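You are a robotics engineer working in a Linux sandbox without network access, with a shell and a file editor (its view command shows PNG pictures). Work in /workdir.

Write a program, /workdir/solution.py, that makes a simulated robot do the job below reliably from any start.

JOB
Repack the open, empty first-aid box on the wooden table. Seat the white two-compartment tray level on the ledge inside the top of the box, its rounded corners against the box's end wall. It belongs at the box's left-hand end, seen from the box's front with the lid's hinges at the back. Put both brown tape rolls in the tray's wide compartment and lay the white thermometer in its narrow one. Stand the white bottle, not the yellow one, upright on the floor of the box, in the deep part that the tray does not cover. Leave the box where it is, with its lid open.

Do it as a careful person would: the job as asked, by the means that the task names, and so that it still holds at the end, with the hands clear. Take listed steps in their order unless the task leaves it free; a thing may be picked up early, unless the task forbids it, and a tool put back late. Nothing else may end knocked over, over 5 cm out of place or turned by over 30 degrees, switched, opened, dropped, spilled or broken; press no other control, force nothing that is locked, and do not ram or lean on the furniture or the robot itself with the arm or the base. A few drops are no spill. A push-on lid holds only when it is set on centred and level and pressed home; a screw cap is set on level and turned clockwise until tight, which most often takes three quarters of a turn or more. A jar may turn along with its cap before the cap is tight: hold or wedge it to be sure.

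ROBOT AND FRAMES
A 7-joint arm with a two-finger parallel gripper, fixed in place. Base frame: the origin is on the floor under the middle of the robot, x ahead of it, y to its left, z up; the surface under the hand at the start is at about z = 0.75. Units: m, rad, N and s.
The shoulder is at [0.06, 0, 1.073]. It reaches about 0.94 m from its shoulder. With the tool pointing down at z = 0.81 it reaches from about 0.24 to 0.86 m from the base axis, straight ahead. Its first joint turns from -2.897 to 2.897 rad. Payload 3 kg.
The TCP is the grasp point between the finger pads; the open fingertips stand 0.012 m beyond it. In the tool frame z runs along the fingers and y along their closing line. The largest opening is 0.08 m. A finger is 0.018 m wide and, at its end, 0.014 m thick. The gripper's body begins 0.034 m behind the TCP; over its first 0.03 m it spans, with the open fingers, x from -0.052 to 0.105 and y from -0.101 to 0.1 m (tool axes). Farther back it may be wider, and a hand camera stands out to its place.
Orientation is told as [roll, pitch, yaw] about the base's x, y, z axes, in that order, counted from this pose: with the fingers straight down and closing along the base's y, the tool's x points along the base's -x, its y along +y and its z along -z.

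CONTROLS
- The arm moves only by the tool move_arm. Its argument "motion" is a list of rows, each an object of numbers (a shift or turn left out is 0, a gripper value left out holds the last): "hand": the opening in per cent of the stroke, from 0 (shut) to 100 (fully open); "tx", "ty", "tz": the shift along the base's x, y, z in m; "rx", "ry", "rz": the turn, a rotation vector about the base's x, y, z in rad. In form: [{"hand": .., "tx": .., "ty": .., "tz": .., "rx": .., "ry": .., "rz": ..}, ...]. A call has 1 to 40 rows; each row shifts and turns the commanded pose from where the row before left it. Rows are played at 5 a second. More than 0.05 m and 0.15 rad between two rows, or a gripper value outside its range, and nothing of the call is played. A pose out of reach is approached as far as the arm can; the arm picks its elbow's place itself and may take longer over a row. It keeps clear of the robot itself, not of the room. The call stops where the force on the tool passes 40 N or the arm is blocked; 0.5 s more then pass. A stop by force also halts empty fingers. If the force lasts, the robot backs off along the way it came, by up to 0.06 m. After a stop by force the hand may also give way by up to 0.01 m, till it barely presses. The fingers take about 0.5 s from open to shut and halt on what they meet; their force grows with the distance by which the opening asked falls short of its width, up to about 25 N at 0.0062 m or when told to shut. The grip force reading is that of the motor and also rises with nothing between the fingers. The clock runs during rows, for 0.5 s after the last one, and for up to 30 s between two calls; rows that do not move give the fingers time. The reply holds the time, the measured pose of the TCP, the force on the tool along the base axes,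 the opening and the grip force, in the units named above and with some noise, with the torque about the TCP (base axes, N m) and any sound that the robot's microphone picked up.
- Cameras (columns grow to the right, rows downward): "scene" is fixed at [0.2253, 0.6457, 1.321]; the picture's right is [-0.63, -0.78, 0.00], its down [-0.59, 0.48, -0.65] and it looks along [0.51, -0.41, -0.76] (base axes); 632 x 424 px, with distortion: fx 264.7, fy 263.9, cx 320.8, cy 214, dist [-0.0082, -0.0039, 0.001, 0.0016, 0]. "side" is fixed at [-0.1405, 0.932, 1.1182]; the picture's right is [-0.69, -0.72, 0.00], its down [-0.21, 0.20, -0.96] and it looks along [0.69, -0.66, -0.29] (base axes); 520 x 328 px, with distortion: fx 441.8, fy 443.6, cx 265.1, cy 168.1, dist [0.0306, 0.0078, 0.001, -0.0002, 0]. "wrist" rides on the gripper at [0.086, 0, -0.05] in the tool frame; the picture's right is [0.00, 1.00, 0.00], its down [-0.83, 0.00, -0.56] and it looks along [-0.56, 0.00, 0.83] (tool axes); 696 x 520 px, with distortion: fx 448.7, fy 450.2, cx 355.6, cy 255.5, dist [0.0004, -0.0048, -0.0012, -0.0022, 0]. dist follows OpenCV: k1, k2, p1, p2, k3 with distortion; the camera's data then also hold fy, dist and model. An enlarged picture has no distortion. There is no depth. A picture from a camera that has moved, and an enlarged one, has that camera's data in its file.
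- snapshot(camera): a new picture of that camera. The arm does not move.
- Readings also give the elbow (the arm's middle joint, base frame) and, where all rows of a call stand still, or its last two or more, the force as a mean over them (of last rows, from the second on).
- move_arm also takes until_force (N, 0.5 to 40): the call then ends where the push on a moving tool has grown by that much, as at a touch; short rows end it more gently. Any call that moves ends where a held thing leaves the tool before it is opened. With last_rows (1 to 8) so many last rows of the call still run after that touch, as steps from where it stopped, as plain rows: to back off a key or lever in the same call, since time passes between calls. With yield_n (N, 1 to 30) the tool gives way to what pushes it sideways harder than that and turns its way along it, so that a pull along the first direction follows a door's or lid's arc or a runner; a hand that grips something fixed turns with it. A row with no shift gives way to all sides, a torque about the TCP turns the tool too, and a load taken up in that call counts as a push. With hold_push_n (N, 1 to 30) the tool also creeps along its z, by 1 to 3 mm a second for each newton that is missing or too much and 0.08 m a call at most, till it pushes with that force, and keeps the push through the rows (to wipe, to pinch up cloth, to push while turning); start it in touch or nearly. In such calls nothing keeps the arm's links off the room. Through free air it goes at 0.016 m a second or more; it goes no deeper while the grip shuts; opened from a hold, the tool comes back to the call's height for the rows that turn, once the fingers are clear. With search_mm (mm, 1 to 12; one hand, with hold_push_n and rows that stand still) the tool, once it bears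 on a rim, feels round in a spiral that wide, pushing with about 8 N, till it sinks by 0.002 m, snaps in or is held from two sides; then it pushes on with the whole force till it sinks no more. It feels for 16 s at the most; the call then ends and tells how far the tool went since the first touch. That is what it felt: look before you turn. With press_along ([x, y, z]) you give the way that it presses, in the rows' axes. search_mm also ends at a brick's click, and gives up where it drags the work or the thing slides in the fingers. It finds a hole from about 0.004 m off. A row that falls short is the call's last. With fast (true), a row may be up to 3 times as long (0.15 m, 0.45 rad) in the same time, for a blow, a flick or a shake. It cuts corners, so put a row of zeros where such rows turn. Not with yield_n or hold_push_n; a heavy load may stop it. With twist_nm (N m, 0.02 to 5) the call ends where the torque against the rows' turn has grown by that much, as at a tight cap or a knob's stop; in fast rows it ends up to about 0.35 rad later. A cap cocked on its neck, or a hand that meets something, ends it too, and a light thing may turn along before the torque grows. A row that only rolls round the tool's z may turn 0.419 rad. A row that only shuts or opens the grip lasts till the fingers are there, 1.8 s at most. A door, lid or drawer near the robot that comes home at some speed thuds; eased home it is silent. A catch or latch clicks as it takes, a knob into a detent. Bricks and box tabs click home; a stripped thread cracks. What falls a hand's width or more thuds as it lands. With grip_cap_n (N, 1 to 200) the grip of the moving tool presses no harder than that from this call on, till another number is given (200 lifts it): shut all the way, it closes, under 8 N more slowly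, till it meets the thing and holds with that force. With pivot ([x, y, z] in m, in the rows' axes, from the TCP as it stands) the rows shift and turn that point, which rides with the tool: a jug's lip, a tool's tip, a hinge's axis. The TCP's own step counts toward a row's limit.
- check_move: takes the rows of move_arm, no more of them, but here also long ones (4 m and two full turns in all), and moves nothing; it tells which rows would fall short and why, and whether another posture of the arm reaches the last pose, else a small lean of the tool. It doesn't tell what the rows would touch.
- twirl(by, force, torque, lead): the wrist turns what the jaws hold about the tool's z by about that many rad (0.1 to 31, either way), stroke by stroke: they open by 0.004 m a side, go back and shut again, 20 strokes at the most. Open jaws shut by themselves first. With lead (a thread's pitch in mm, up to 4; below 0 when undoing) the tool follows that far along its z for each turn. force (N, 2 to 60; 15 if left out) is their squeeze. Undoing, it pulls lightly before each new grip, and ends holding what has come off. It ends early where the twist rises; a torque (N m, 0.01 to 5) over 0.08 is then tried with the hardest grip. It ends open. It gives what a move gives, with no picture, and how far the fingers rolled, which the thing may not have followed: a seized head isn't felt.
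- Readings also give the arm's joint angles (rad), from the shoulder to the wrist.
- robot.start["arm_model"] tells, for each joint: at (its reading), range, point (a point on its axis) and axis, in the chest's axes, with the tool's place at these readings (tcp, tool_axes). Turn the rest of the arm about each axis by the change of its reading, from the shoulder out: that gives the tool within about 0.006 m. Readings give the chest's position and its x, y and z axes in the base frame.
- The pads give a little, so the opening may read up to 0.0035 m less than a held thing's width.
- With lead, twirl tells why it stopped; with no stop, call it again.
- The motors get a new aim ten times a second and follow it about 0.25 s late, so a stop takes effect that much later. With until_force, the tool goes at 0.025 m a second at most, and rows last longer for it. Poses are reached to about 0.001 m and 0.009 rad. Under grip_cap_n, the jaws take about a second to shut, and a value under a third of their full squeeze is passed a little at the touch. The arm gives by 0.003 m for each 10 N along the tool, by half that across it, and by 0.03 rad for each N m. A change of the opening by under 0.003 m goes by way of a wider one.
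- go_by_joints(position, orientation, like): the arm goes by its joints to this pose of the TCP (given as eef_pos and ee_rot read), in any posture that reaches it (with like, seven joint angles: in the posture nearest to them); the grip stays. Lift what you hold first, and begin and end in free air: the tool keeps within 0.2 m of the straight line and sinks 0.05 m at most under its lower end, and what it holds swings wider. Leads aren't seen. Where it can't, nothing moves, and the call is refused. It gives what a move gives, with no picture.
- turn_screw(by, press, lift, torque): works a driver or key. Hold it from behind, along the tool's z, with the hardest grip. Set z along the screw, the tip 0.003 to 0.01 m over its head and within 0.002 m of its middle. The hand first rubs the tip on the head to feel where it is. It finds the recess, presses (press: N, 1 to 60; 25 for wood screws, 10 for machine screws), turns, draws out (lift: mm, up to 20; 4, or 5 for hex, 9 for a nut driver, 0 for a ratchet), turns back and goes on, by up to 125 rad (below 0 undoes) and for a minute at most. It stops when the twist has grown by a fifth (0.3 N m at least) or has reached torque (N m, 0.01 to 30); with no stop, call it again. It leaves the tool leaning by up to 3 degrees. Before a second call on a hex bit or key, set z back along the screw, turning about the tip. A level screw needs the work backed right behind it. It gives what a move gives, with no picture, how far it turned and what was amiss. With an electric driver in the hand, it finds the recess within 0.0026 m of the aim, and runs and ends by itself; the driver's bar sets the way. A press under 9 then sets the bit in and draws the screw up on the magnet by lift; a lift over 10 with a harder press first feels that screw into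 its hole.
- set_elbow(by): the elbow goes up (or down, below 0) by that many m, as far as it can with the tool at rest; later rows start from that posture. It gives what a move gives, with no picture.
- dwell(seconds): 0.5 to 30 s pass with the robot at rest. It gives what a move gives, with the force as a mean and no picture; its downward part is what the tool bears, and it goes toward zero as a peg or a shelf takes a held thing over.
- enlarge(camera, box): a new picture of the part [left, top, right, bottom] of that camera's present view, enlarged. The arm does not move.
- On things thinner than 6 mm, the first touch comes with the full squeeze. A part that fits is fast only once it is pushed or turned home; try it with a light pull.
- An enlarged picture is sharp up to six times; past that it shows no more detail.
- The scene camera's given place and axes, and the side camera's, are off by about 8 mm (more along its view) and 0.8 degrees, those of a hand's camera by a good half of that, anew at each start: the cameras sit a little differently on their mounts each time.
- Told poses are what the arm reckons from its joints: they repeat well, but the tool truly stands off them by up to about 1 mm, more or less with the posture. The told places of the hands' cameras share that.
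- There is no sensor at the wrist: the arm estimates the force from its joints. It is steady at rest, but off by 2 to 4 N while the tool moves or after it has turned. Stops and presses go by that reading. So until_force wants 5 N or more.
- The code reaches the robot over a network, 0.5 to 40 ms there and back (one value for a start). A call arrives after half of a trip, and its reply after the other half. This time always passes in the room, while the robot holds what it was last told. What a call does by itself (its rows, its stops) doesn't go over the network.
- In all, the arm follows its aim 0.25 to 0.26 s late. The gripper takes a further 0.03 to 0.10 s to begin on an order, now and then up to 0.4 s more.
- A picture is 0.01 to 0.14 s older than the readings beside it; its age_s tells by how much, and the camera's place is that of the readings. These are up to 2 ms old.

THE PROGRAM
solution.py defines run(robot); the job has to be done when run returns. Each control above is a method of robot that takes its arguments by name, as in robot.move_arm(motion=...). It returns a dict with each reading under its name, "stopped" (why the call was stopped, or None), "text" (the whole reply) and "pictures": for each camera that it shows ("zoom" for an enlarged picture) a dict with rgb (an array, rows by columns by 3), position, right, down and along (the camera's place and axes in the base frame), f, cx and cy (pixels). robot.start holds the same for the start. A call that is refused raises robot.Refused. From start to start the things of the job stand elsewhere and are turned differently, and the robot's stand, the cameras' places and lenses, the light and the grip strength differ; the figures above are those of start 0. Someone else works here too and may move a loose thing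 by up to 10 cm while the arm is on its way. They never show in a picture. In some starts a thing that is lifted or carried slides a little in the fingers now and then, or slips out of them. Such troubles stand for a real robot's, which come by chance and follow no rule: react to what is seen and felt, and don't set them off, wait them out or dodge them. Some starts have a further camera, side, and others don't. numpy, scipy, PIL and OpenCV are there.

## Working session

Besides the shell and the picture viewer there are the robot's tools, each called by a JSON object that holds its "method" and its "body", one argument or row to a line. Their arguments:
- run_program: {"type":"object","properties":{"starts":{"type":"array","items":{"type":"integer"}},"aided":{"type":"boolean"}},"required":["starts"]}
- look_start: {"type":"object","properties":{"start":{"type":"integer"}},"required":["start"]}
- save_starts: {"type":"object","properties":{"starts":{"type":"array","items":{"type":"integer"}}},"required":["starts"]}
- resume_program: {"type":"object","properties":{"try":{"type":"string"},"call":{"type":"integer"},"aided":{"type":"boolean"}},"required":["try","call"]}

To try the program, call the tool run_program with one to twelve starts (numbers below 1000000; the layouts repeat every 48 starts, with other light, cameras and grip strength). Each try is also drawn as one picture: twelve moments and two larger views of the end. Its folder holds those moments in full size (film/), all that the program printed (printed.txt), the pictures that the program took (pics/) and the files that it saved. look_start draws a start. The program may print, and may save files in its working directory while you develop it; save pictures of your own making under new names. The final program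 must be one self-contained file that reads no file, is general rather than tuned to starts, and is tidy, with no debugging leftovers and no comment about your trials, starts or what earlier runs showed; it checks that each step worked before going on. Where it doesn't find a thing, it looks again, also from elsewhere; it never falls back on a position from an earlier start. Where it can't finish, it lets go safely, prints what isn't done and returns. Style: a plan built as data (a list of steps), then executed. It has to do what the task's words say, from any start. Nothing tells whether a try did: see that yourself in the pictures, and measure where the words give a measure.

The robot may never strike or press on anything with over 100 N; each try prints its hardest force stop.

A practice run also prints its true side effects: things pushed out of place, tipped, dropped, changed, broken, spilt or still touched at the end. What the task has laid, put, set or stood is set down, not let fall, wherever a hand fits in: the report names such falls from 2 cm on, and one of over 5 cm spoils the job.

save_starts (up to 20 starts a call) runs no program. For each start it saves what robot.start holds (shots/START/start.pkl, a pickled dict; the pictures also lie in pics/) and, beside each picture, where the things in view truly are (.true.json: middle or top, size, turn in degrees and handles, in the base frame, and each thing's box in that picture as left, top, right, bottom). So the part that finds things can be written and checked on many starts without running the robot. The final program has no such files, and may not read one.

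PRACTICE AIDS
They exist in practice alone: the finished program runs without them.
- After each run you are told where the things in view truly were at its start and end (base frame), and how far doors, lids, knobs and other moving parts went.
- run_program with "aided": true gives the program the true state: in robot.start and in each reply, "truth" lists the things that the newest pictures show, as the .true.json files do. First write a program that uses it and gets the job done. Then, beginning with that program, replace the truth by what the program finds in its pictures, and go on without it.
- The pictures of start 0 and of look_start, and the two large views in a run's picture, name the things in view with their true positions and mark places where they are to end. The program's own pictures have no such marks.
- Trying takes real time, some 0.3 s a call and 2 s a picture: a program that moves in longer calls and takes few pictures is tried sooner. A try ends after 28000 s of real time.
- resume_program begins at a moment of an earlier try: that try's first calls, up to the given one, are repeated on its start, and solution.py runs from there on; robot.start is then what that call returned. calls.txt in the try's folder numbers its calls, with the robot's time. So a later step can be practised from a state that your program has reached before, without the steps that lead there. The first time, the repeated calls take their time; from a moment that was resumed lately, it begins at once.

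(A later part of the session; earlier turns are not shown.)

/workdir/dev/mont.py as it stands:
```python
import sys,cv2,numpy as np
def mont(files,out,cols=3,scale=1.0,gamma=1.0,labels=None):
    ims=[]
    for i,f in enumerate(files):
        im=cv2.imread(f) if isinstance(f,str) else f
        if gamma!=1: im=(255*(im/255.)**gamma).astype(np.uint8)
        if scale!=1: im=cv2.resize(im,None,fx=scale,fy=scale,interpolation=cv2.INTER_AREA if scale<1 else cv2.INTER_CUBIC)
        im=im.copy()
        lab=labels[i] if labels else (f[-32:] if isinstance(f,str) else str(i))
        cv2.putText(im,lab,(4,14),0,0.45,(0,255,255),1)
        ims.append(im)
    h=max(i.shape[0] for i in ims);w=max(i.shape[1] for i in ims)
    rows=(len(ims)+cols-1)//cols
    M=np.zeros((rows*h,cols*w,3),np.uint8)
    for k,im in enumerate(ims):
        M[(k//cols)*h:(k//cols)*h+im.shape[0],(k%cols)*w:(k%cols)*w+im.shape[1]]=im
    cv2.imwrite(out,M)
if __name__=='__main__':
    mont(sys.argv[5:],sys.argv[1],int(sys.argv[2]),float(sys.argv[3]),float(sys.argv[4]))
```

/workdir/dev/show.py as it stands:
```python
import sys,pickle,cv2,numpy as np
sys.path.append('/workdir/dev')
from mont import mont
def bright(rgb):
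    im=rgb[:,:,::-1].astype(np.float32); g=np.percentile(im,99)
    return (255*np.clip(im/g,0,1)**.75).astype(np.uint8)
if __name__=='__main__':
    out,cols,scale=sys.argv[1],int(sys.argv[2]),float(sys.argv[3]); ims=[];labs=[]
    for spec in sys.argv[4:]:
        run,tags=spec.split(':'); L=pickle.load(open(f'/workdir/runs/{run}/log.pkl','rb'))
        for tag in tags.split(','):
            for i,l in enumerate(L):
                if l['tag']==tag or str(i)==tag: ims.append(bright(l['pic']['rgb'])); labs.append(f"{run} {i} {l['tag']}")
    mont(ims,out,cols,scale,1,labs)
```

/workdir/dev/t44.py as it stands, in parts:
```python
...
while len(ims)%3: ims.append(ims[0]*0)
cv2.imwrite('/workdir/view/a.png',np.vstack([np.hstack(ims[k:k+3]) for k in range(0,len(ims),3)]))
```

View /workdir/runs/041_start204/film.png

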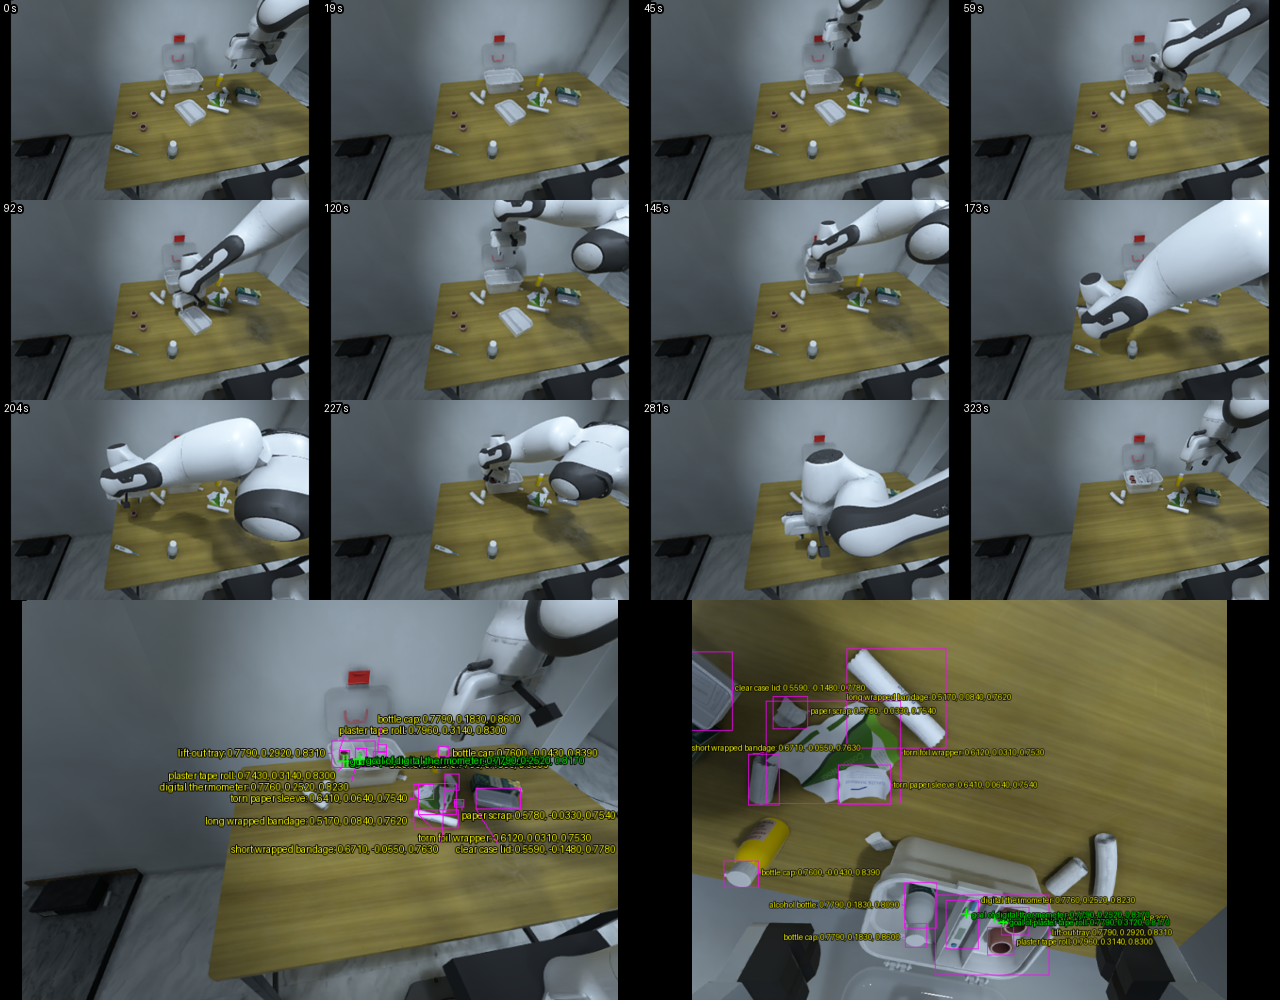

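```bash
cd /workdir/dev && python3 - <<'PYEOF'
from lib import *
ims=[]
for s in range(200,212):
    f=sorted(glob.glob(f'/workdir/runs/041_start{s}/pics/*wrist.png'))[-1]
    im=np.ascontiguousarray(bright(cv2.imread(f)[...,::-1]))[40:440,90:620].copy()
    cv2.putText(im,str(s),(5,25),0,.8,(0,0,255),2); ims.append(cv2.resize(im,None,fx=.85,fy=.85))
cv2.imwrite('/workdir/view/a.png',np.vstack([np.hstack(ims[k:k+4]) for k in range(0,12,4)]))
PYEOF
```

```text
(no output)
```

View /workdir/view/a.png

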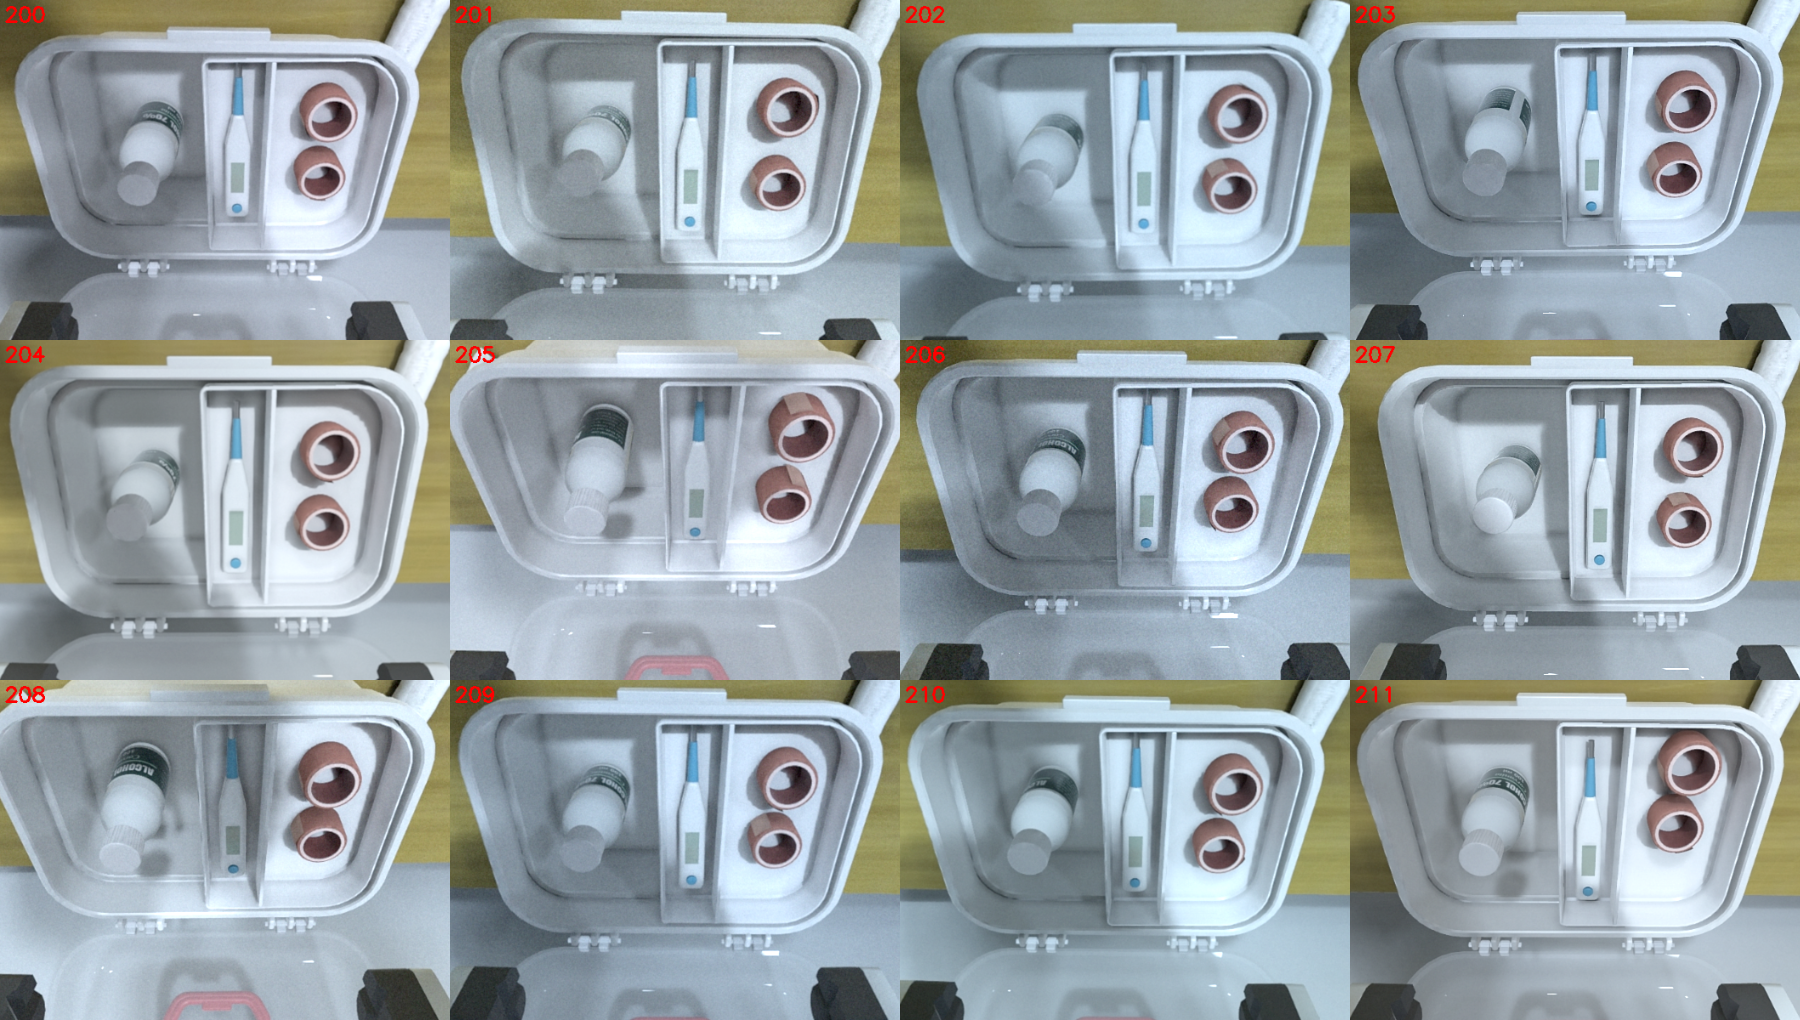

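{"method": "run_program", "body": {
  "starts": [212,213,214,215,216,217,218,219,220,221,222,223]
}}

```text
start 212: the program ran to its end; ended at 271 s after 167 calls; force stops 0; side effects: none; picture: runs/042_start212/film.png
truly, at the start (base frame, m): lift-out tray middle [0.531, 0.544, 0.766], turned -48.0 degrees; first-aid box ledge top [0.303, 0.695, 0.814], turned 46.0 degrees; plaster tape roll middle [0.254, 0.399, 0.762], turned -22.0 degrees; wide tray well top [0.518, 0.558, 0.753], turned -48.0 degrees; plaster tape roll middle [0.612, 0.204, 0.762], turned 157.0 degrees; digital thermometer middle [0.389, 0.201, 0.755], turned -68.0 degrees; narrow tray well top [0.558, 0.514, 0.753], turned -48.0 degrees; alcohol bottle middle [0.719, 0.434, 0.806], turned 88.0 degrees; bottle cap middle [0.719, 0.434, 0.857], turned 88.0 degrees; long gauze roll middle [0.277, 0.515, 0.763]
truly, at the end (base frame, m): lift-out tray middle [0.305, 0.694, 0.831], turned 46.0 degrees; first-aid box ledge top [0.304, 0.693, 0.814], turned 45.0 degrees; plaster tape roll middle [0.277, 0.692, 0.83], turned 56.0 degrees; wide tray well top [0.291, 0.68, 0.817], turned 46.0 degrees; plaster tape roll middle [0.316, 0.654, 0.83], turned 115.0 degrees; digital thermometer middle [0.337, 0.718, 0.823], turned -44.0 degrees; narrow tray well top [0.333, 0.723, 0.817], turned 46.0 degrees; alcohol bottle middle [0.384, 0.775, 0.809], turned 77.0 degrees; long gauze roll middle [0.277, 0.515, 0.763]; short gauze roll middle [0.287, 0.572, 0.764]
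truly, parts that move: thermometer button slides from 0 (shut) to 1 (open) mm: -0 at the start, -0 to -0 on the way, -0 at the end; red latch turns from 0 (shut) to 70 (open) degrees: 70.7 at the start, 70.7 to 70.7 on the way, 70.7 at the end; first-aid box lid turns from 0 (shut) to 90 (open) degrees: 107.7 at the start, 107.7 to 108.7 on the way, 108.7 at the end; red carry handle turns from 0 (shut) to 90 (open) degrees: 0.3 at the start, 0.3 to 0.4 on the way, 0.4 at the end; clear case lid turns from 0 (shut) to 95 (open) degrees: -0 at the start, -0 to -0 on the way, -0 at the end
The box is packed.

start 213: the program ran to its end; ended at 328 s after 178 calls; force stops 0; side effects: none; picture: runs/042_start213/film.png
truly, at the start (base frame, m): lift-out tray middle [0.286, -0.556, 0.766], turned 2.0 degrees; first-aid box ledge top [0.344, -0.777, 0.814], turned -179.0 degrees; plaster tape roll middle [0.538, -0.452, 0.762], turned 57.0 degrees; wide tray well top [0.266, -0.557, 0.753], turned 2.0 degrees; plaster tape roll middle [0.403, -0.223, 0.762], turned -16.0 degrees; digital thermometer middle [0.474, -0.342, 0.755], turned 0.0 degrees; narrow tray well top [0.326, -0.555, 0.753], turned 2.0 degrees; alcohol bottle middle [0.213, -0.224, 0.806], turned -163.0 degrees; bottle cap middle [0.213, -0.224, 0.857], turned -163.0 degrees; long wrapped bandage middle [0.134, -0.516, 0.762]; thermometer button middle [0.421, -0.342, 0.762], slid to -0.0 (shut 0.0, open 0.001); torn foil wrapper middle [0.081, -0.612, 0.753], its own corners [[0.152, -0.592, 0.75], [0.091, -0.531, 0.762], [0.001, -0.636, 0.77], [0.072, -0.684, 0.759]], 100% lying open; torn paper sleeve middle [0.114, -0.641, 0.754], its own corners [[0.138, -0.612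, 0.754], [0.082, -0.63, 0.759], [0.092, -0.674, 0.765], [0.148, -0.654, 0.76]], 100% lying open; paper scrap middle [0.017, -0.578, 0.754], its own corners [[0.011, -0.557, 0.75], [-0.002, -0.589, 0.75], [0.02, -0.593, 0.755], [0.036, -0.568, 0.75]], 100% lying open
truly, at the end (base frame, m): lift-out tray middle [0.345, -0.776, 0.831], turned -179.0 degrees; first-aid box ledge top [0.346, -0.776, 0.814], turned -180.0 degrees; plaster tape roll middle [0.366, -0.741, 0.83], turned -163.0 degrees; wide tray well top [0.365, -0.776, 0.817], turned -179.0 degrees; plaster tape roll middle [0.365, -0.787, 0.83], turned -151.0 degrees; digital thermometer middle [0.304, -0.772, 0.823], turned 91.0 degrees; narrow tray well top [0.305, -0.777, 0.817], turned -179.0 degrees; alcohol bottle middle [0.234, -0.777, 0.809], turned -42.0 degrees; long wrapped bandage middle [0.134, -0.516, 0.762]; torn foil wrapper middle [0.081, -0.612, 0.753], its own corners [[0.152, -0.592, 0.75], [0.091, -0.531, 0.762], [0.001, -0.636, 0.77], [0.072, -0.684, 0.759]], 100% lying open; paper scrap middle [0.017, -0.578, 0.754], its own corners [[0.011, -0.557, 0.75], [-0.002, -0.589, 0.75], [0.02, -0.593, 0.755], [0.036, -0.568, 0.75]], 100% lying open; torn paper sleeve middle [0.114, -0.641, 0.754], its own corners [[0.138, -0.612, 0.754], [0.082, -0.63, 0.759], [0.092, -0.674, 0.765], [0.148, -0.654, 0.76]], 100% lying open; bottle cap middle [0.234, -0.777, 0.86], turned -42.0 degrees
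truly, parts that move: thermometer button slides from 0 (shut) to 1 (open) mm: -0 at the start, -0 to -0 on the way, -0 at the end; clear case lid turns from 0 (shut) to 95 (open) degrees: -0 at the start, -0 to -0 on the way, -0 at the end; red latch turns from 0 (shut) to 70 (open) degrees: 70.7 at the start, 70.7 to 70.7 on the way, 70.7 at the end; first-aid box lid turns from 0 (shut) to 90 (open) degrees: 107.7 at the start, 107.7 to 108.7 on the way, 108.7 at the end; red carry handle turns from 0 (shut) to 90 (open) degrees: 0.3 at the start, 0.3 to 0.4 on the way, 0.4 at the end
Setback: the tray has moved.
The box is packed.

start 214: the program ran to its end; ended at 377 s after 223 calls; force stops 0; side effects: none; picture: runs/042_start214/film.png
truly, at the start (base frame, m): lift-out tray middle [0.585, 0.213, 0.766], turned -21.0 degrees; first-aid box ledge top [0.777, 0.244, 0.814], turned -89.0 degrees; plaster tape roll middle [0.516, 0.546, 0.762], turned -37.0 degrees; wide tray well top [0.566, 0.22, 0.753], turned -21.0 degrees; plaster tape roll middle [0.408, 0.543, 0.762], turned 3.0 degrees; digital thermometer middle [0.274, 0.351, 0.755], turned 125.0 degrees; narrow tray well top [0.622, 0.198, 0.753], turned -21.0 degrees; alcohol bottle middle [0.312, 0.464, 0.806], turned 43.0 degrees; first-aid box well top [0.779, 0.133, 0.753], turned -89.0 degrees; bottle cap middle [0.312, 0.464, 0.857], turned 43.0 degrees; long gauze roll middle [0.669, 0.39, 0.763]; short gauze roll middle [0.702, 0.342, 0.764]
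truly, at the end (base frame, m): lift-out tray middle [0.778, 0.243, 0.831], turned -89.0 degrees; first-aid box ledge top [0.778, 0.245, 0.814], turned -90.0 degrees; plaster tape roll middle [0.795, 0.265, 0.83], turned -69.0 degrees; wide tray well top [0.778, 0.263, 0.817], turned -89.0 degrees; plaster tape roll middle [0.741, 0.264, 0.83], turned -49.0 degrees; digital thermometer middle [0.786, 0.203, 0.823], turned 1.0 degrees; narrow tray well top [0.779, 0.203, 0.817], turned -89.0 degrees; alcohol bottle middle [0.779, 0.132, 0.809], turned -4.0 degrees; first-aid box well top [0.778, 0.134, 0.753], turned -90.0 degrees; long wrapped bandage middle [0.517, 0.034, 0.762]; thermometer button middle [0.732, 0.202, 0.829], slid to -0.0 (shut 0.0, open 0.001); bottle cap middle [0.779, 0.132, 0.86], turned -4.0 degrees; torn foil wrapper middle [0.612, -0.019, 0.753], its own corners [[0.592, 0.051, 0.75], [0.531, -0.009, 0.762], [0.636, -0.099, 0.77], [0.684, -0.028, 0.759]], 100% lying open; torn paper sleeve middle [0.641, 0.014, 0.754], its own corners [[0.612, 0.038, 0.754], [0.63, -0.018, 0.759], [0.674, -0.008, 0.765], [0.654, 0.048, 0.76]], 100% lying open; paper scrap middle [0.578, -0.083, 0.754], its own corners [[0.557, -0.089, 0.75], [0.589, -0.102, 0.75], [0.593, -0.08, 0.755], [0.568, -0.064, 0.75]], 100% lying open; bottle cap middle [0.76, -0.093, 0.839], turned -58.0 degrees
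truly, parts that move: thermometer button slides from 0 (shut) to 1 (open) mm: -0 at the start, -0 to -0 on the way, -0 at the end; clear case lid turns from 0 (shut) to 95 (open) degrees: -0 at the start, -0 to -0 on the way, -0 at the end; red latch turns from 0 (shut) to 70 (open) degrees: 70.7 at the start, 70.7 to 70.7 on the way, 70.7 at the end; first-aid box lid turns from 0 (shut) to 90 (open) degrees: 107.7 at the start, 107.7 to 108 on the way, 108 at the end; red carry handle turns from 0 (shut) to 90 (open) degrees: 0.3 at the start, 0.3 to 0.4 on the way, 0.4 at the end
Setback: the thermometer has moved.
The box is packed.

start 215: the program ran to its end; ended at 297 s after 168 calls; force stops 0; side effects: none; picture: runs/042_start215/film.png
truly, at the start (base frame, m): lift-out tray middle [0.298, -0.529, 0.766], turned -39.0 degrees; first-aid box ledge top [0.294, -0.777, 0.814], turned -179.0 degrees; plaster tape roll middle [0.505, -0.664, 0.762], turned 0.0 degrees; wide tray well top [0.282, -0.517, 0.753], turned -39.0 degrees; plaster tape roll middle [0.323, -0.312, 0.762], turned 131.0 degrees; digital thermometer middle [0.628, -0.396, 0.755], turned -176.0 degrees; narrow tray well top [0.329, -0.554, 0.753], turned -39.0 degrees; alcohol bottle middle [0.404, -0.274, 0.806], turned -162.0 degrees; bottle cap middle [0.404, -0.274, 0.857], turned -162.0 degrees; long wrapped bandage middle [0.084, -0.517, 0.762]; torn foil wrapper middle [0.031, -0.612, 0.753], its own corners [[0.101, -0.592, 0.75], [0.041, -0.531, 0.762], [-0.049, -0.636, 0.77], [0.022, -0.684, 0.759]], 100% lying open
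truly, at the end (base frame, m): lift-out tray middle [0.291, -0.776, 0.831], turned -179.0 degrees; first-aid box ledge top [0.294, -0.777, 0.814], turned -179.0 degrees; plaster tape roll middle [0.313, -0.74, 0.83], turned -135.0 degrees; wide tray well top [0.311, -0.776, 0.817], turned -179.0 degrees; plaster tape roll middle [0.312, -0.788, 0.83], turned 16.0 degrees; digital thermometer middle [0.251, -0.776, 0.823], turned 90.0 degrees; narrow tray well top [0.251, -0.777, 0.817], turned -179.0 degrees; alcohol bottle middle [0.181, -0.779, 0.809], turned -37.0 degrees; long wrapped bandage middle [0.084, -0.517, 0.762]; torn foil wrapper middle [0.031, -0.612, 0.753], its own corners [[0.101, -0.592, 0.75], [0.041, -0.531, 0.762], [-0.049, -0.636, 0.77], [0.022, -0.684, 0.759]], 100% lying open; torn paper sleeve middle [0.064, -0.641, 0.754], its own corners [[0.088, -0.612, 0.754], [0.032, -0.63, 0.759], [0.042, -0.674, 0.765], [0.097, -0.654, 0.76]], 100% lying open; paper scrap middle [-0.033, -0.578, 0.754], its own corners [[-0.039, -0.557, 0.75], [-0.052, -0.589, 0.75], [-0.03, -0.593, 0.755], [-0.014, -0.568, 0.75]], 100% lying open; bottle cap middle [0.181, -0.779, 0.86], turned -37.0 degrees
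truly, parts that move: red latch turns from 0 (shut) to 70 (open) degrees: 70.7 at the start, 70.7 to 70.7 on the way, 70.7 at the end; first-aid box lid turns from 0 (shut) to 90 (open) degrees: 107.7 at the start, 107.7 to 107.8 on the way, 107.8 at the end; red carry handle turns from 0 (shut) to 90 (open) degrees: 0.3 at the start, 0.3 to 0.4 on the way, 0.4 at the end; thermometer button slides from 0 (shut) to 1 (open) mm: -0 at the start, -0 to -0 on the way, -0 at the end
The box is packed.

start 216: the program ran to its end; ended at 323 s after 191 calls; force stops 0; side effects: none; picture: runs/042_start216/film.png
truly, at the start (base frame, m): lift-out tray middle [0.524, 0.302, 0.766], turned -156.0 degrees; first-aid box ledge top [0.777, 0.344, 0.814], turned -89.0 degrees; plaster tape roll middle [0.491, 0.73, 0.762], turned -145.0 degrees; wide tray well top [0.542, 0.31, 0.753], turned -156.0 degrees; plaster tape roll middle [0.209, 0.371, 0.762], turned 1.0 degrees; digital thermometer middle [0.391, 0.529, 0.755], turned -85.0 degrees; narrow tray well top [0.487, 0.286, 0.753], turned -156.0 degrees; alcohol bottle middle [0.321, 0.292, 0.806], turned -150.0 degrees; bottle cap middle [0.321, 0.292, 0.857], turned -150.0 degrees; thermometer button middle [0.386, 0.582, 0.762], slid to -0.0 (shut 0.0, open 0.001); long wrapped bandage middle [0.516, 0.134, 0.762]; long gauze roll middle [0.668, 0.49, 0.763]; short gauze roll middle [0.702, 0.443, 0.764]
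truly, at the end (base frame, m): lift-out tray middle [0.777, 0.346, 0.831], turned -90.0 degrees; first-aid box ledge top [0.777, 0.347, 0.814], turned -90.0 degrees; plaster tape roll middle [0.747, 0.368, 0.83], turned 78.0 degrees; wide tray well top [0.778, 0.366, 0.817], turned -90.0 degrees; plaster tape roll middle [0.797, 0.368, 0.83], turned -160.0 degrees; digital thermometer middle [0.771, 0.306, 0.823], turned 179.0 degrees; narrow tray well top [0.777, 0.306, 0.817], turned -90.0 degrees; alcohol bottle middle [0.777, 0.233, 0.809], turned -14.0 degrees; long wrapped bandage middle [0.516, 0.134, 0.762]; torn foil wrapper middle [0.612, 0.081, 0.753], its own corners [[0.592, 0.152, 0.75], [0.531, 0.091, 0.762], [0.636, 0.001, 0.77], [0.684, 0.072, 0.759]], 100% lying open; paper scrap middle [0.578, 0.017, 0.754], its own corners [[0.557, 0.011, 0.75], [0.589, -0.002, 0.75], [0.593, 0.02, 0.755], [0.568, 0.036, 0.75]], 100% lying open; torn paper sleeve middle [0.641, 0.114, 0.754], its own corners [[0.612, 0.138, 0.754], [0.63, 0.082, 0.759], [0.674, 0.092, 0.765], [0.654, 0.148, 0.76]], 100% lying open; bottle cap middle [0.777, 0.233, 0.86], turned -14.0 degrees; clear case lid middle [0.56, -0.098, 0.778], turned to -0.0 degrees (shut 0.0, open 95.0); bottle cap middle [0.76, 0.007, 0.839], turned -58.0 degrees; alcohol swab sachet middle [0.575, -0.075, 0.756]
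truly, parts that move: thermometer button slides from 0 (shut) to 1 (open) mm: -0 at the start, -0 to -0 on the way, -0 at the end; clear case lid turns from 0 (shut) to 95 (open) degrees: -0 at the start, -0 to -0 on the way, -0 at the end; red latch turns from 0 (shut) to 70 (open) degrees: 70.7 at the start, 70.7 to 70.7 on the way, 70.7 at the end; first-aid box lid turns from 0 (shut) to 90 (open) degrees: 107.7 at the start, 107.7 to 108.3 on the way, 108.3 at the end; red carry handle turns from 0 (shut) to 90 (open) degrees: 0.3 at the start, 0.3 to 0.4 on the way, 0.4 at the end
Setback: the thermometer has moved.
The box is packed.

start 217: the program ran to its end; ended at 312 s after 163 calls; force stops 0; side effects: none; picture: runs/042_start217/film.png
truly, at the start (base frame, m): lift-out tray middle [0.459, 0.61, 0.766], turned 173.0 degrees; first-aid box ledge top [0.233, 0.765, 0.814], turned 46.0 degrees; plaster tape roll middle [0.198, 0.269, 0.762], turned 100.0 degrees; wide tray well top [0.479, 0.608, 0.753], turned 173.0 degrees; plaster tape roll middle [0.573, 0.339, 0.762], turned 88.0 degrees; digital thermometer middle [0.282, 0.319, 0.755], turned 96.0 degrees; narrow tray well top [0.419, 0.615, 0.753], turned 173.0 degrees; alcohol bottle middle [0.713, 0.484, 0.806], turned 150.0 degrees
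truly, at the end (base frame, m): lift-out tray middle [0.235, 0.76, 0.831], turned 45.0 degrees; first-aid box ledge top [0.234, 0.759, 0.814], turned 45.0 degrees; plaster tape roll middle [0.24, 0.728, 0.83], turned -129.0 degrees; wide tray well top [0.221, 0.746, 0.817], turned 45.0 degrees; plaster tape roll middle [0.206, 0.759, 0.83], turned 59.0 degrees; digital thermometer middle [0.268, 0.783, 0.823], turned -45.0 degrees; narrow tray well top [0.263, 0.788, 0.817], turned 45.0 degrees; alcohol bottle middle [0.313, 0.838, 0.809], turned -126.0 degrees; long gauze roll middle [0.206, 0.586, 0.763]; short gauze roll middle [0.216, 0.643, 0.764]
truly, parts that move: thermometer button slides from 0 (shut) to 1 (open) mm: -0 at the start, -0 to -0 on the way, -0 at the end; red latch turns from 0 (shut) to 70 (open) degrees: 70.7 at the start, 70.7 to 70.7 on the way, 70.7 at the end; first-aid box lid turns from 0 (shut) to 90 (open) degrees: 107.7 at the start, 107.7 to 111 on the way, 111 at the end; red carry handle turns from 0 (shut) to 90 (open) degrees: 0.3 at the start, 0.3 to 0.4 on the way, 0.4 at the end; clear case lid turns from 0 (shut) to 95 (open) degrees: -0 at the start, -0 to -0 on the way, -0 at the end
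The box is packed.

start 218: the program ran to its end; ended at 307 s after 184 calls; force stops 0; side effects: none; picture: runs/042_start218/film.png
truly, at the start (base frame, m): lift-out tray middle [0.437, 0.601, 0.766], turned -36.0 degrees; first-aid box ledge top [0.233, 0.765, 0.814], turned 46.0 degrees; plaster tape roll middle [0.234, 0.326, 0.762], turned -69.0 degrees; wide tray well top [0.421, 0.613, 0.753], turned -36.0 degrees; plaster tape roll middle [0.556, 0.448, 0.762], turned -15.0 degrees; digital thermometer middle [0.415, 0.28, 0.755], turned 134.0 degrees; narrow tray well top [0.469, 0.578, 0.753], turned -36.0 degrees; alcohol bottle middle [0.528, 0.332, 0.806], turned 113.0 degrees; first-aid box well top [0.31, 0.845, 0.753], turned 46.0 degrees; long gauze roll middle [0.206, 0.586, 0.763]; bottle cap middle [0.528, 0.332, 0.857], turned 113.0 degrees; thermometer button middle [0.453, 0.242, 0.762], slid to -0.0 (shut 0.0, open 0.001); short gauze roll middle [0.216, 0.643, 0.764]
truly, at the end (base frame, m): lift-out tray middle [0.234, 0.765, 0.831], turned 46.0 degrees; first-aid box ledge top [0.233, 0.764, 0.814], turned 45.0 degrees; plaster tape roll middle [0.205, 0.762, 0.83], turned 177.0 degrees; wide tray well top [0.22, 0.751, 0.817], turned 46.0 degrees; plaster tape roll middle [0.244, 0.724, 0.83], turned -48.0 degrees; digital thermometer middle [0.267, 0.79, 0.823], turned -44.0 degrees; narrow tray well top [0.262, 0.794, 0.817], turned 46.0 degrees; alcohol bottle middle [0.304, 0.837, 0.809], turned -108.0 degrees; long gauze roll middle [0.206, 0.586, 0.763]; short gauze roll middle [0.216, 0.643, 0.764]
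truly, parts that move: thermometer button slides from 0 (shut) to 1 (open) mm: -0 at the start, -0 to -0 on the way, -0 at the end; red latch turns from 0 (shut) to 70 (open) degrees: 70.7 at the start, 70.7 to 70.7 on the way, 70.7 at the end; first-aid box lid turns from 0 (shut) to 90 (open) degrees: 107.7 at the start, 107.7 to 108.9 on the way, 108.9 at the end; red carry handle turns from 0 (shut) to 90 (open) degrees: 0.3 at the start, 0.3 to 0.4 on the way, 0.4 at the end
The box is packed.

start 219: the program ran to its end; ended at 291 s after 160 calls; force stops 0; side effects: none; picture: runs/042_start219/film.png
truly, at the start (base frame, m): lift-out tray middle [0.246, -0.515, 0.766], turned 59.0 degrees; first-aid box ledge top [0.294, -0.777, 0.814], turned -179.0 degrees; plaster tape roll middle [0.382, -0.526, 0.762], turned -116.0 degrees; wide tray well top [0.235, -0.532, 0.753], turned 59.0 degrees; plaster tape roll middle [0.418, -0.272, 0.762], turned 174.0 degrees; digital thermometer middle [0.637, -0.408, 0.755], turned 68.0 degrees; narrow tray well top [0.267, -0.481, 0.753], turned 59.0 degrees; alcohol bottle middle [0.257, -0.259, 0.806], turned -84.0 degrees; long wrapped bandage middle [0.084, -0.517, 0.762]; paper scrap middle [-0.033, -0.578, 0.754], its own corners [[-0.039, -0.557, 0.75], [-0.052, -0.589, 0.75], [-0.03, -0.593, 0.755], [-0.014, -0.568, 0.75]], 100% lying open; torn foil wrapper middle [0.031, -0.612, 0.753], its own corners [[0.101, -0.592, 0.75], [0.041, -0.531, 0.762], [-0.049, -0.636, 0.77], [0.022, -0.684, 0.759]], 100% lying open; clear case lid middle [-0.148, -0.559, 0.778], turned to -0.0 degrees (shut 0.0, open 95.0); bottle cap middle [-0.043, -0.76, 0.839], turned -148.0 degrees; torn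 paper sleeve middle [0.064, -0.641, 0.754], its own corners [[0.088, -0.612, 0.754], [0.032, -0.63, 0.759], [0.042, -0.674, 0.765], [0.097, -0.654, 0.76]], 100% lying open; iodine swab sachet middle [-0.132, -0.57, 0.758]; short wrapped bandage middle [-0.055, -0.671, 0.763]
truly, at the end (base frame, m): lift-out tray middle [0.292, -0.778, 0.831], turned -179.0 degrees; first-aid box ledge top [0.295, -0.778, 0.814], turned -180.0 degrees; plaster tape roll middle [0.316, -0.798, 0.83], turned 85.0 degrees; wide tray well top [0.312, -0.778, 0.817], turned -179.0 degrees; plaster tape roll middle [0.312, -0.744, 0.83], turned -93.0 degrees; digital thermometer middle [0.251, -0.773, 0.823], turned 91.0 degrees; narrow tray well top [0.252, -0.779, 0.817], turned -179.0 degrees; alcohol bottle middle [0.181, -0.78, 0.809], turned 46.0 degrees; long wrapped bandage middle [0.084, -0.517, 0.762]; torn foil wrapper middle [0.031, -0.612, 0.753], its own corners [[0.101, -0.592, 0.75], [0.041, -0.531, 0.762], [-0.049, -0.636, 0.77], [0.022, -0.684, 0.759]], 100% lying open; torn paper sleeve middle [0.064, -0.641, 0.754], its own corners [[0.088, -0.612, 0.754], [0.032, -0.63, 0.759], [0.042, -0.674, 0.765], [0.097, -0.654, 0.76]], 100% lying open; paper scrap middle [-0.033, -0.578, 0.754], its own corners [[-0.039, -0.557, 0.75], [-0.052, -0.589, 0.75], [-0.03, -0.593, 0.755], [-0.014, -0.568, 0.75]], 100% lying open; bottle cap middle [0.181, -0.78, 0.86], turned 46.0 degrees
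truly, parts that move: clear case lid turns from 0 (shut) to 95 (open) degrees: -0 at the start, -0 to -0 on the way, -0 at the end; red latch turns from 0 (shut) to 70 (open) degrees: 70.7 at the start, 70.7 to 70.7 on the way, 70.7 at the end; first-aid box lid turns from 0 (shut) to 90 (open) degrees: 107.7 at the start, 107.7 to 107.9 on the way, 107.9 at the end; red carry handle turns from 0 (shut) to 90 (open) degrees: 0.3 at the start, 0.3 to 0.4 on the way, 0.4 at the end; thermometer button slides from 0 (shut) to 1 (open) mm: -0 at the start, -0 to -0 on the way, -0 at the end
The box is packed.

start 220: the program ran to its end; ended at 406 s after 238 calls; force stops 0; side effects: none; picture: runs/042_start220/film.png
truly, at the start (base frame, m): lift-out tray middle [0.45, 0.195, 0.766], turned 122.0 degrees; first-aid box ledge top [0.777, 0.244, 0.814], turned -89.0 degrees; plaster tape roll middle [0.586, 0.488, 0.762], turned 38.0 degrees; wide tray well top [0.461, 0.178, 0.753], turned 122.0 degrees; plaster tape roll middle [0.271, 0.455, 0.762], turned -155.0 degrees; digital thermometer middle [0.359, 0.575, 0.755], turned -109.0 degrees; narrow tray well top [0.429, 0.229, 0.753], turned 122.0 degrees; alcohol bottle middle [0.384, 0.051, 0.806], turned 62.0 degrees; first-aid box well top [0.779, 0.133, 0.753], turned -89.0 degrees; thermometer button middle [0.377, 0.625, 0.762], slid to -0.0 (shut 0.0, open 0.001)
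truly, at the end (base frame, m): lift-out tray middle [0.775, 0.243, 0.831], turned -90.0 degrees; first-aid box ledge top [0.776, 0.245, 0.814], turned -90.0 degrees; plaster tape roll middle [0.792, 0.264, 0.83], turned 15.0 degrees; wide tray well top [0.775, 0.263, 0.817], turned -90.0 degrees; plaster tape roll middle [0.739, 0.263, 0.83], turned 145.0 degrees; digital thermometer middle [0.773, 0.202, 0.823], turned -179.0 degrees; narrow tray well top [0.776, 0.203, 0.817], turned -90.0 degrees; alcohol bottle middle [0.775, 0.131, 0.809], turned -170.0 degrees; long wrapped bandage middle [0.517, 0.034, 0.762]; bottle cap middle [0.775, 0.131, 0.86], turned -170.0 degrees; torn foil wrapper middle [0.612, -0.019, 0.753], its own corners [[0.592, 0.051, 0.75], [0.531, -0.009, 0.762], [0.636, -0.099, 0.77], [0.684, -0.028, 0.759]], 100% lying open; torn paper sleeve middle [0.641, 0.014, 0.754], its own corners [[0.612, 0.038, 0.754], [0.63, -0.018, 0.759], [0.674, -0.008, 0.765], [0.654, 0.048, 0.76]], 100% lying open; paper scrap middle [0.578, -0.083, 0.754], its own corners [[0.557, -0.089, 0.75], [0.589, -0.102, 0.75], [0.593, -0.08, 0.755], [0.568, -0.064, 0.75]], 100% lying open; bottle cap middle [0.76, -0.093, 0.839], turned -58.0 degrees; paper scrap middle [0.737, 0.054, 0.753], its own corners [[0.738, 0.077, 0.751], [0.717, 0.049, 0.751], [0.735, 0.032, 0.753], [0.754, 0.059, 0.75]], 100% lying open; first-aid box middle [0.778, 0.19, 0.802], turned -90.0 degrees
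truly, parts that move: thermometer button slides from 0 (shut) to 1 (open) mm: -0 at the start, -0 to -0 on the way, -0 at the end; clear case lid turns from 0 (shut) to 95 (open) degrees: -0 at the start, -0 to -0 on the way, -0 at the end; red latch turns from 0 (shut) to 70 (open) degrees: 70.7 at the start, 70.7 to 70.7 on the way, 70.7 at the end; first-aid box lid turns from 0 (shut) to 90 (open) degrees: 107.7 at the start, 107.7 to 108.7 on the way, 108.7 at the end; red carry handle turns from 0 (shut) to 90 (open) degrees: 0.3 at the start, 0.3 to 0.4 on the way, 0.4 at the end
Setback: the thermometer has moved.
Setback: the thermometer has shifted in the fingers.
Setback: the thermometer has shifted in the fingers.
The box is packed.

start 221: the program ran to its end; ended at 397 s after 242 calls; force stops 0; side effects: none; picture: runs/042_start221/film.png
truly, at the start (base frame, m): lift-out tray middle [0.513, 0.203, 0.766], turned 4.0 degrees; first-aid box ledge top [0.777, 0.244, 0.814], turned -89.0 degrees; plaster tape roll middle [0.55, 0.384, 0.762], turned 165.0 degrees; wide tray well top [0.493, 0.202, 0.753], turned 4.0 degrees; plaster tape roll middle [0.264, 0.353, 0.762], turned -16.0 degrees; digital thermometer middle [0.462, 0.612, 0.755], turned -21.0 degrees; narrow tray well top [0.553, 0.206, 0.753], turned 4.0 degrees; alcohol bottle middle [0.38, 0.314, 0.806], turned -99.0 degrees; bottle cap middle [0.38, 0.314, 0.857], turned -99.0 degrees; thermometer button middle [0.412, 0.631, 0.762], slid to -0.0 (shut 0.0, open 0.001)
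truly, at the end (base frame, m): lift-out tray middle [0.777, 0.244, 0.831], turned -90.0 degrees; first-aid box ledge top [0.777, 0.245, 0.814], turned -90.0 degrees; plaster tape roll middle [0.74, 0.265, 0.83], turned 115.0 degrees; wide tray well top [0.777, 0.264, 0.817], turned -90.0 degrees; plaster tape roll middle [0.794, 0.267, 0.83], turned 121.0 degrees; digital thermometer middle [0.773, 0.204, 0.823], turned -180.0 degrees; narrow tray well top [0.777, 0.204, 0.817], turned -90.0 degrees; alcohol bottle middle [0.777, 0.133, 0.809], turned -62.0 degrees; long wrapped bandage middle [0.516, 0.034, 0.762]; bottle cap middle [0.777, 0.133, 0.86], turned -62.0 degrees; torn foil wrapper middle [0.612, -0.019, 0.753], its own corners [[0.592, 0.052, 0.75], [0.531, -0.009, 0.762], [0.636, -0.099, 0.77], [0.684, -0.028, 0.759]], 100% lying open; torn paper sleeve middle [0.641, 0.014, 0.754], its own corners [[0.612, 0.038, 0.754], [0.63, -0.018, 0.759], [0.674, -0.008, 0.765], [0.654, 0.048, 0.76]], 100% lying open; paper scrap middle [0.578, -0.083, 0.754], its own corners [[0.557, -0.089, 0.75], [0.589, -0.102, 0.75], [0.593, -0.08, 0.755], [0.568, -0.064, 0.75]], 100% lying open; bottle cap middle [0.76, -0.093, 0.839], turned -58.0 degrees; paper scrap middle [0.737, 0.054, 0.753], its own corners [[0.738, 0.077, 0.751], [0.717, 0.049, 0.751], [0.735, 0.032, 0.753], [0.754, 0.059, 0.75]], 100% lying open; first-aid box middle [0.779, 0.19, 0.802], turned -90.0 degrees
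truly, parts that move: thermometer button slides from 0 (shut) to 1 (open) mm: -0 at the start, -0 to -0 on the way, -0 at the end; clear case lid turns from 0 (shut) to 95 (open) degrees: -0 at the start, -0 to -0 on the way, -0 at the end; red latch turns from 0 (shut) to 70 (open) degrees: 70.7 at the start, 70.7 to 70.7 on the way, 70.7 at the end; first-aid box lid turns from 0 (shut) to 90 (open) degrees: 107.7 at the start, 107.7 to 108.4 on the way, 108.4 at the end; red carry handle turns from 0 (shut) to 90 (open) degrees: 0.3 at the start, 0.3 to 0.4 on the way, 0.4 at the end; carton flap turns from 0 (shut) to 88 (open) degrees: -0 at the start, -0 to -0 on the way, -0 at the end
Setback: the arm was held up (stopped in row 25: the held thing left the tool; the commanded pose is now the measured one).
Setback: the arm was held up (stopped in row 40: the held thing left the tool; the commanded pose is now the measured one).
The box is packed.

start 222: the program ran to its end; ended at 365 s after 217 calls; force stops 0; side effects: none; picture: runs/042_start222/film.png
truly, at the start (base frame, m): lift-out tray middle [0.607, 0.264, 0.766], turned -180.0 degrees; first-aid box ledge top [0.777, 0.294, 0.814], turned -89.0 degrees; plaster tape roll middle [0.466, 0.272, 0.762], turned -150.0 degrees; wide tray well top [0.627, 0.264, 0.753], turned -180.0 degrees; plaster tape roll middle [0.437, 0.34, 0.762], turned 171.0 degrees; digital thermometer middle [0.295, 0.464, 0.755], turned 35.0 degrees; narrow tray well top [0.567, 0.264, 0.753], turned -180.0 degrees; alcohol bottle middle [0.364, 0.245, 0.806], turned 25.0 degrees; first-aid box well top [0.779, 0.183, 0.753], turned -89.0 degrees; bottle cap middle [0.364, 0.245, 0.857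], turned 25.0 degrees; long wrapped bandage middle [0.517, 0.084, 0.762]; torn foil wrapper middle [0.612, 0.031, 0.753], its own corners [[0.592, 0.101, 0.75], [0.531, 0.041, 0.762], [0.636, -0.049, 0.77], [0.684, 0.022, 0.759]], 100% lying open; paper scrap middle [0.578, -0.033, 0.754], its own corners [[0.557, -0.039, 0.75], [0.589, -0.052, 0.75], [0.593, -0.03, 0.755], [0.568, -0.014, 0.75]], 100% lying open; torn paper sleeve middle [0.641, 0.064, 0.754], its own corners [[0.612, 0.088, 0.754], [0.63, 0.032, 0.759], [0.674, 0.042, 0.765], [0.654, 0.098, 0.76]], 100% lying open
truly, at the end (base frame, m): lift-out tray middle [0.777, 0.293, 0.831], turned -89.0 degrees; first-aid box ledge top [0.777, 0.295, 0.814], turned -90.0 degrees; plaster tape roll middle [0.788, 0.314, 0.83], turned 1.0 degrees; wide tray well top [0.776, 0.313, 0.817], turned -89.0 degrees; plaster tape roll middle [0.74, 0.314, 0.83], turned -56.0 degrees; digital thermometer middle [0.775, 0.253, 0.823], turned -179.0 degrees; narrow tray well top [0.778, 0.253, 0.817], turned -89.0 degrees; alcohol bottle middle [0.777, 0.182, 0.809], turned 149.0 degrees; long wrapped bandage middle [0.517, 0.084, 0.762]; torn foil wrapper middle [0.612, 0.031, 0.753], its own corners [[0.592, 0.101, 0.75], [0.531, 0.041, 0.762], [0.636, -0.049, 0.77], [0.684, 0.022, 0.759]], 100% lying open; torn paper sleeve middle [0.641, 0.064, 0.754], its own corners [[0.612, 0.088, 0.754], [0.63, 0.032, 0.759], [0.674, 0.042, 0.765], [0.654, 0.098, 0.76]], 100% lying open; paper scrap middle [0.578, -0.033, 0.754], its own corners [[0.557, -0.039, 0.75], [0.589, -0.052, 0.75], [0.593, -0.03, 0.755], [0.568, -0.014, 0.75]], 100% lying open; bottle cap middle [0.777, 0.182, 0.86], turned 149.0 degrees; bottle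 cap middle [0.76, -0.043, 0.839], turned -58.0 degrees; clear case lid middle [0.559, -0.148, 0.778], turned to -0.0 degrees (shut 0.0, open 95.0); short wrapped bandage middle [0.671, -0.055, 0.763]
truly, parts that move: thermometer button slides from 0 (shut) to 1 (open) mm: -0 at the start, -0 to -0 on the way, -0 at the end; clear case lid turns from 0 (shut) to 95 (open) degrees: -0 at the start, -0 to -0 on the way, -0 at the end; red latch turns from 0 (shut) to 70 (open) degrees: 70.7 at the start, 70.7 to 70.7 on the way, 70.7 at the end; first-aid box lid turns from 0 (shut) to 90 (open) degrees: 107.7 at the start, 107.7 to 108.3 on the way, 108.3 at the end; red carry handle turns from 0 (shut) to 90 (open) degrees: 0.3 at the start, 0.3 to 0.4 on the way, 0.4 at the end
Setback: the thermometer has shifted in the fingers.
Setback: the arm was held up (stopped in row 3: the held thing left the tool; the commanded pose is now the measured one).
The box is packed.

start 223: the program ran to its end; ended at 285 s after 165 calls; force stops 0; side effects: none; picture: runs/042_start223/film.png
truly, at the start (base frame, m): lift-out tray middle [0.56, 0.228, 0.766], turned -80.0 degrees; first-aid box ledge top [0.777, 0.244, 0.814], turned -89.0 degrees; plaster tape roll middle [0.556, 0.61, 0.762], turned -152.0 degrees; wide tray well top [0.557, 0.248, 0.753], turned -80.0 degrees; plaster tape roll middle [0.234, 0.293, 0.762], turned 90.0 degrees; digital thermometer middle [0.417, 0.594, 0.755], turned -11.0 degrees; narrow tray well top [0.567, 0.188, 0.753], turned -80.0 degrees; alcohol bottle middle [0.421, 0.296, 0.806], turned 178.0 degrees; clear case lid middle [0.559, -0.198, 0.778], turned to -0.0 degrees (shut 0.0, open 95.0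); long wrapped bandage middle [0.517, 0.034, 0.762]; paper scrap middle [0.578, -0.083, 0.754], its own corners [[0.557, -0.089, 0.75], [0.589, -0.102, 0.75], [0.593, -0.08, 0.755], [0.568, -0.064, 0.75]], 100% lying open; iodine swab sachet middle [0.57, -0.181, 0.758]; clear plastic case middle [0.559, -0.198, 0.761], turned -118.0 degrees; alcohol swab sachet middle [0.575, -0.175, 0.756]; alcohol swab sachet middle [0.546, -0.223, 0.756]; torn foil wrapper middle [0.612, -0.019, 0.753], its own corners [[0.592, 0.051, 0.75], [0.531, -0.009, 0.762], [0.636, -0.099, 0.77], [0.684, -0.028, 0.759]], 100% lying open
truly, at the end (base frame, m): lift-out tray middle [0.777, 0.246, 0.831], turned -89.0 degrees; first-aid box ledge top [0.777, 0.246, 0.814], turned -90.0 degrees; plaster tape roll middle [0.741, 0.267, 0.83], turned 91.0 degrees; wide tray well top [0.777, 0.266, 0.817], turned -89.0 degrees; plaster tape roll middle [0.795, 0.268, 0.83], turned -164.0 degrees; digital thermometer middle [0.772, 0.206, 0.823], turned -180.0 degrees; narrow tray well top [0.778, 0.206, 0.817], turned -89.0 degrees; alcohol bottle middle [0.778, 0.134, 0.809], turned 131.0 degrees; long wrapped bandage middle [0.517, 0.034, 0.762]; bottle cap middle [0.778, 0.134, 0.86], turned 131.0 degrees; torn foil wrapper middle [0.612, -0.019, 0.753], its own corners [[0.592, 0.051, 0.75], [0.531, -0.009, 0.762], [0.636, -0.099, 0.77], [0.684, -0.028, 0.759]], 100% lying open; torn paper sleeve middle [0.641, 0.014, 0.754], its own corners [[0.612, 0.038, 0.754], [0.63, -0.018, 0.759], [0.674, -0.008, 0.765], [0.654, 0.048, 0.76]], 100% lying open; paper scrap middle [0.578, -0.083, 0.754], its own corners [[0.557, -0.089, 0.75], [0.589, -0.102, 0.75], [0.593, -0.08, 0.755], [0.568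, -0.064, 0.75]], 100% lying open; paper scrap middle [0.737, 0.054, 0.753], its own corners [[0.738, 0.077, 0.751], [0.717, 0.049, 0.751], [0.735, 0.032, 0.753], [0.754, 0.059, 0.75]], 100% lying open; bottle cap middle [0.76, -0.093, 0.839], turned -58.0 degrees; first-aid box middle [0.779, 0.191, 0.802], turned -90.0 degrees
truly, parts that move: clear case lid turns from 0 (shut) to 95 (open) degrees: -0 at the start, -0 to -0 on the way, -0 at the end; thermometer button slides from 0 (shut) to 1 (open) mm: -0 at the start, -0 to -0 on the way, -0 at the end; red latch turns from 0 (shut) to 70 (open) degrees: 70.7 at the start, 70.7 to 70.7 on the way, 70.7 at the end; first-aid box lid turns from 0 (shut) to 90 (open) degrees: 107.7 at the start, 107.7 to 108.4 on the way, 108.4 at the end; red carry handle turns from 0 (shut) to 90 (open) degrees: 0.3 at the start, 0.3 to 0.3 on the way, 0.3 at the end
The box is packed.
```

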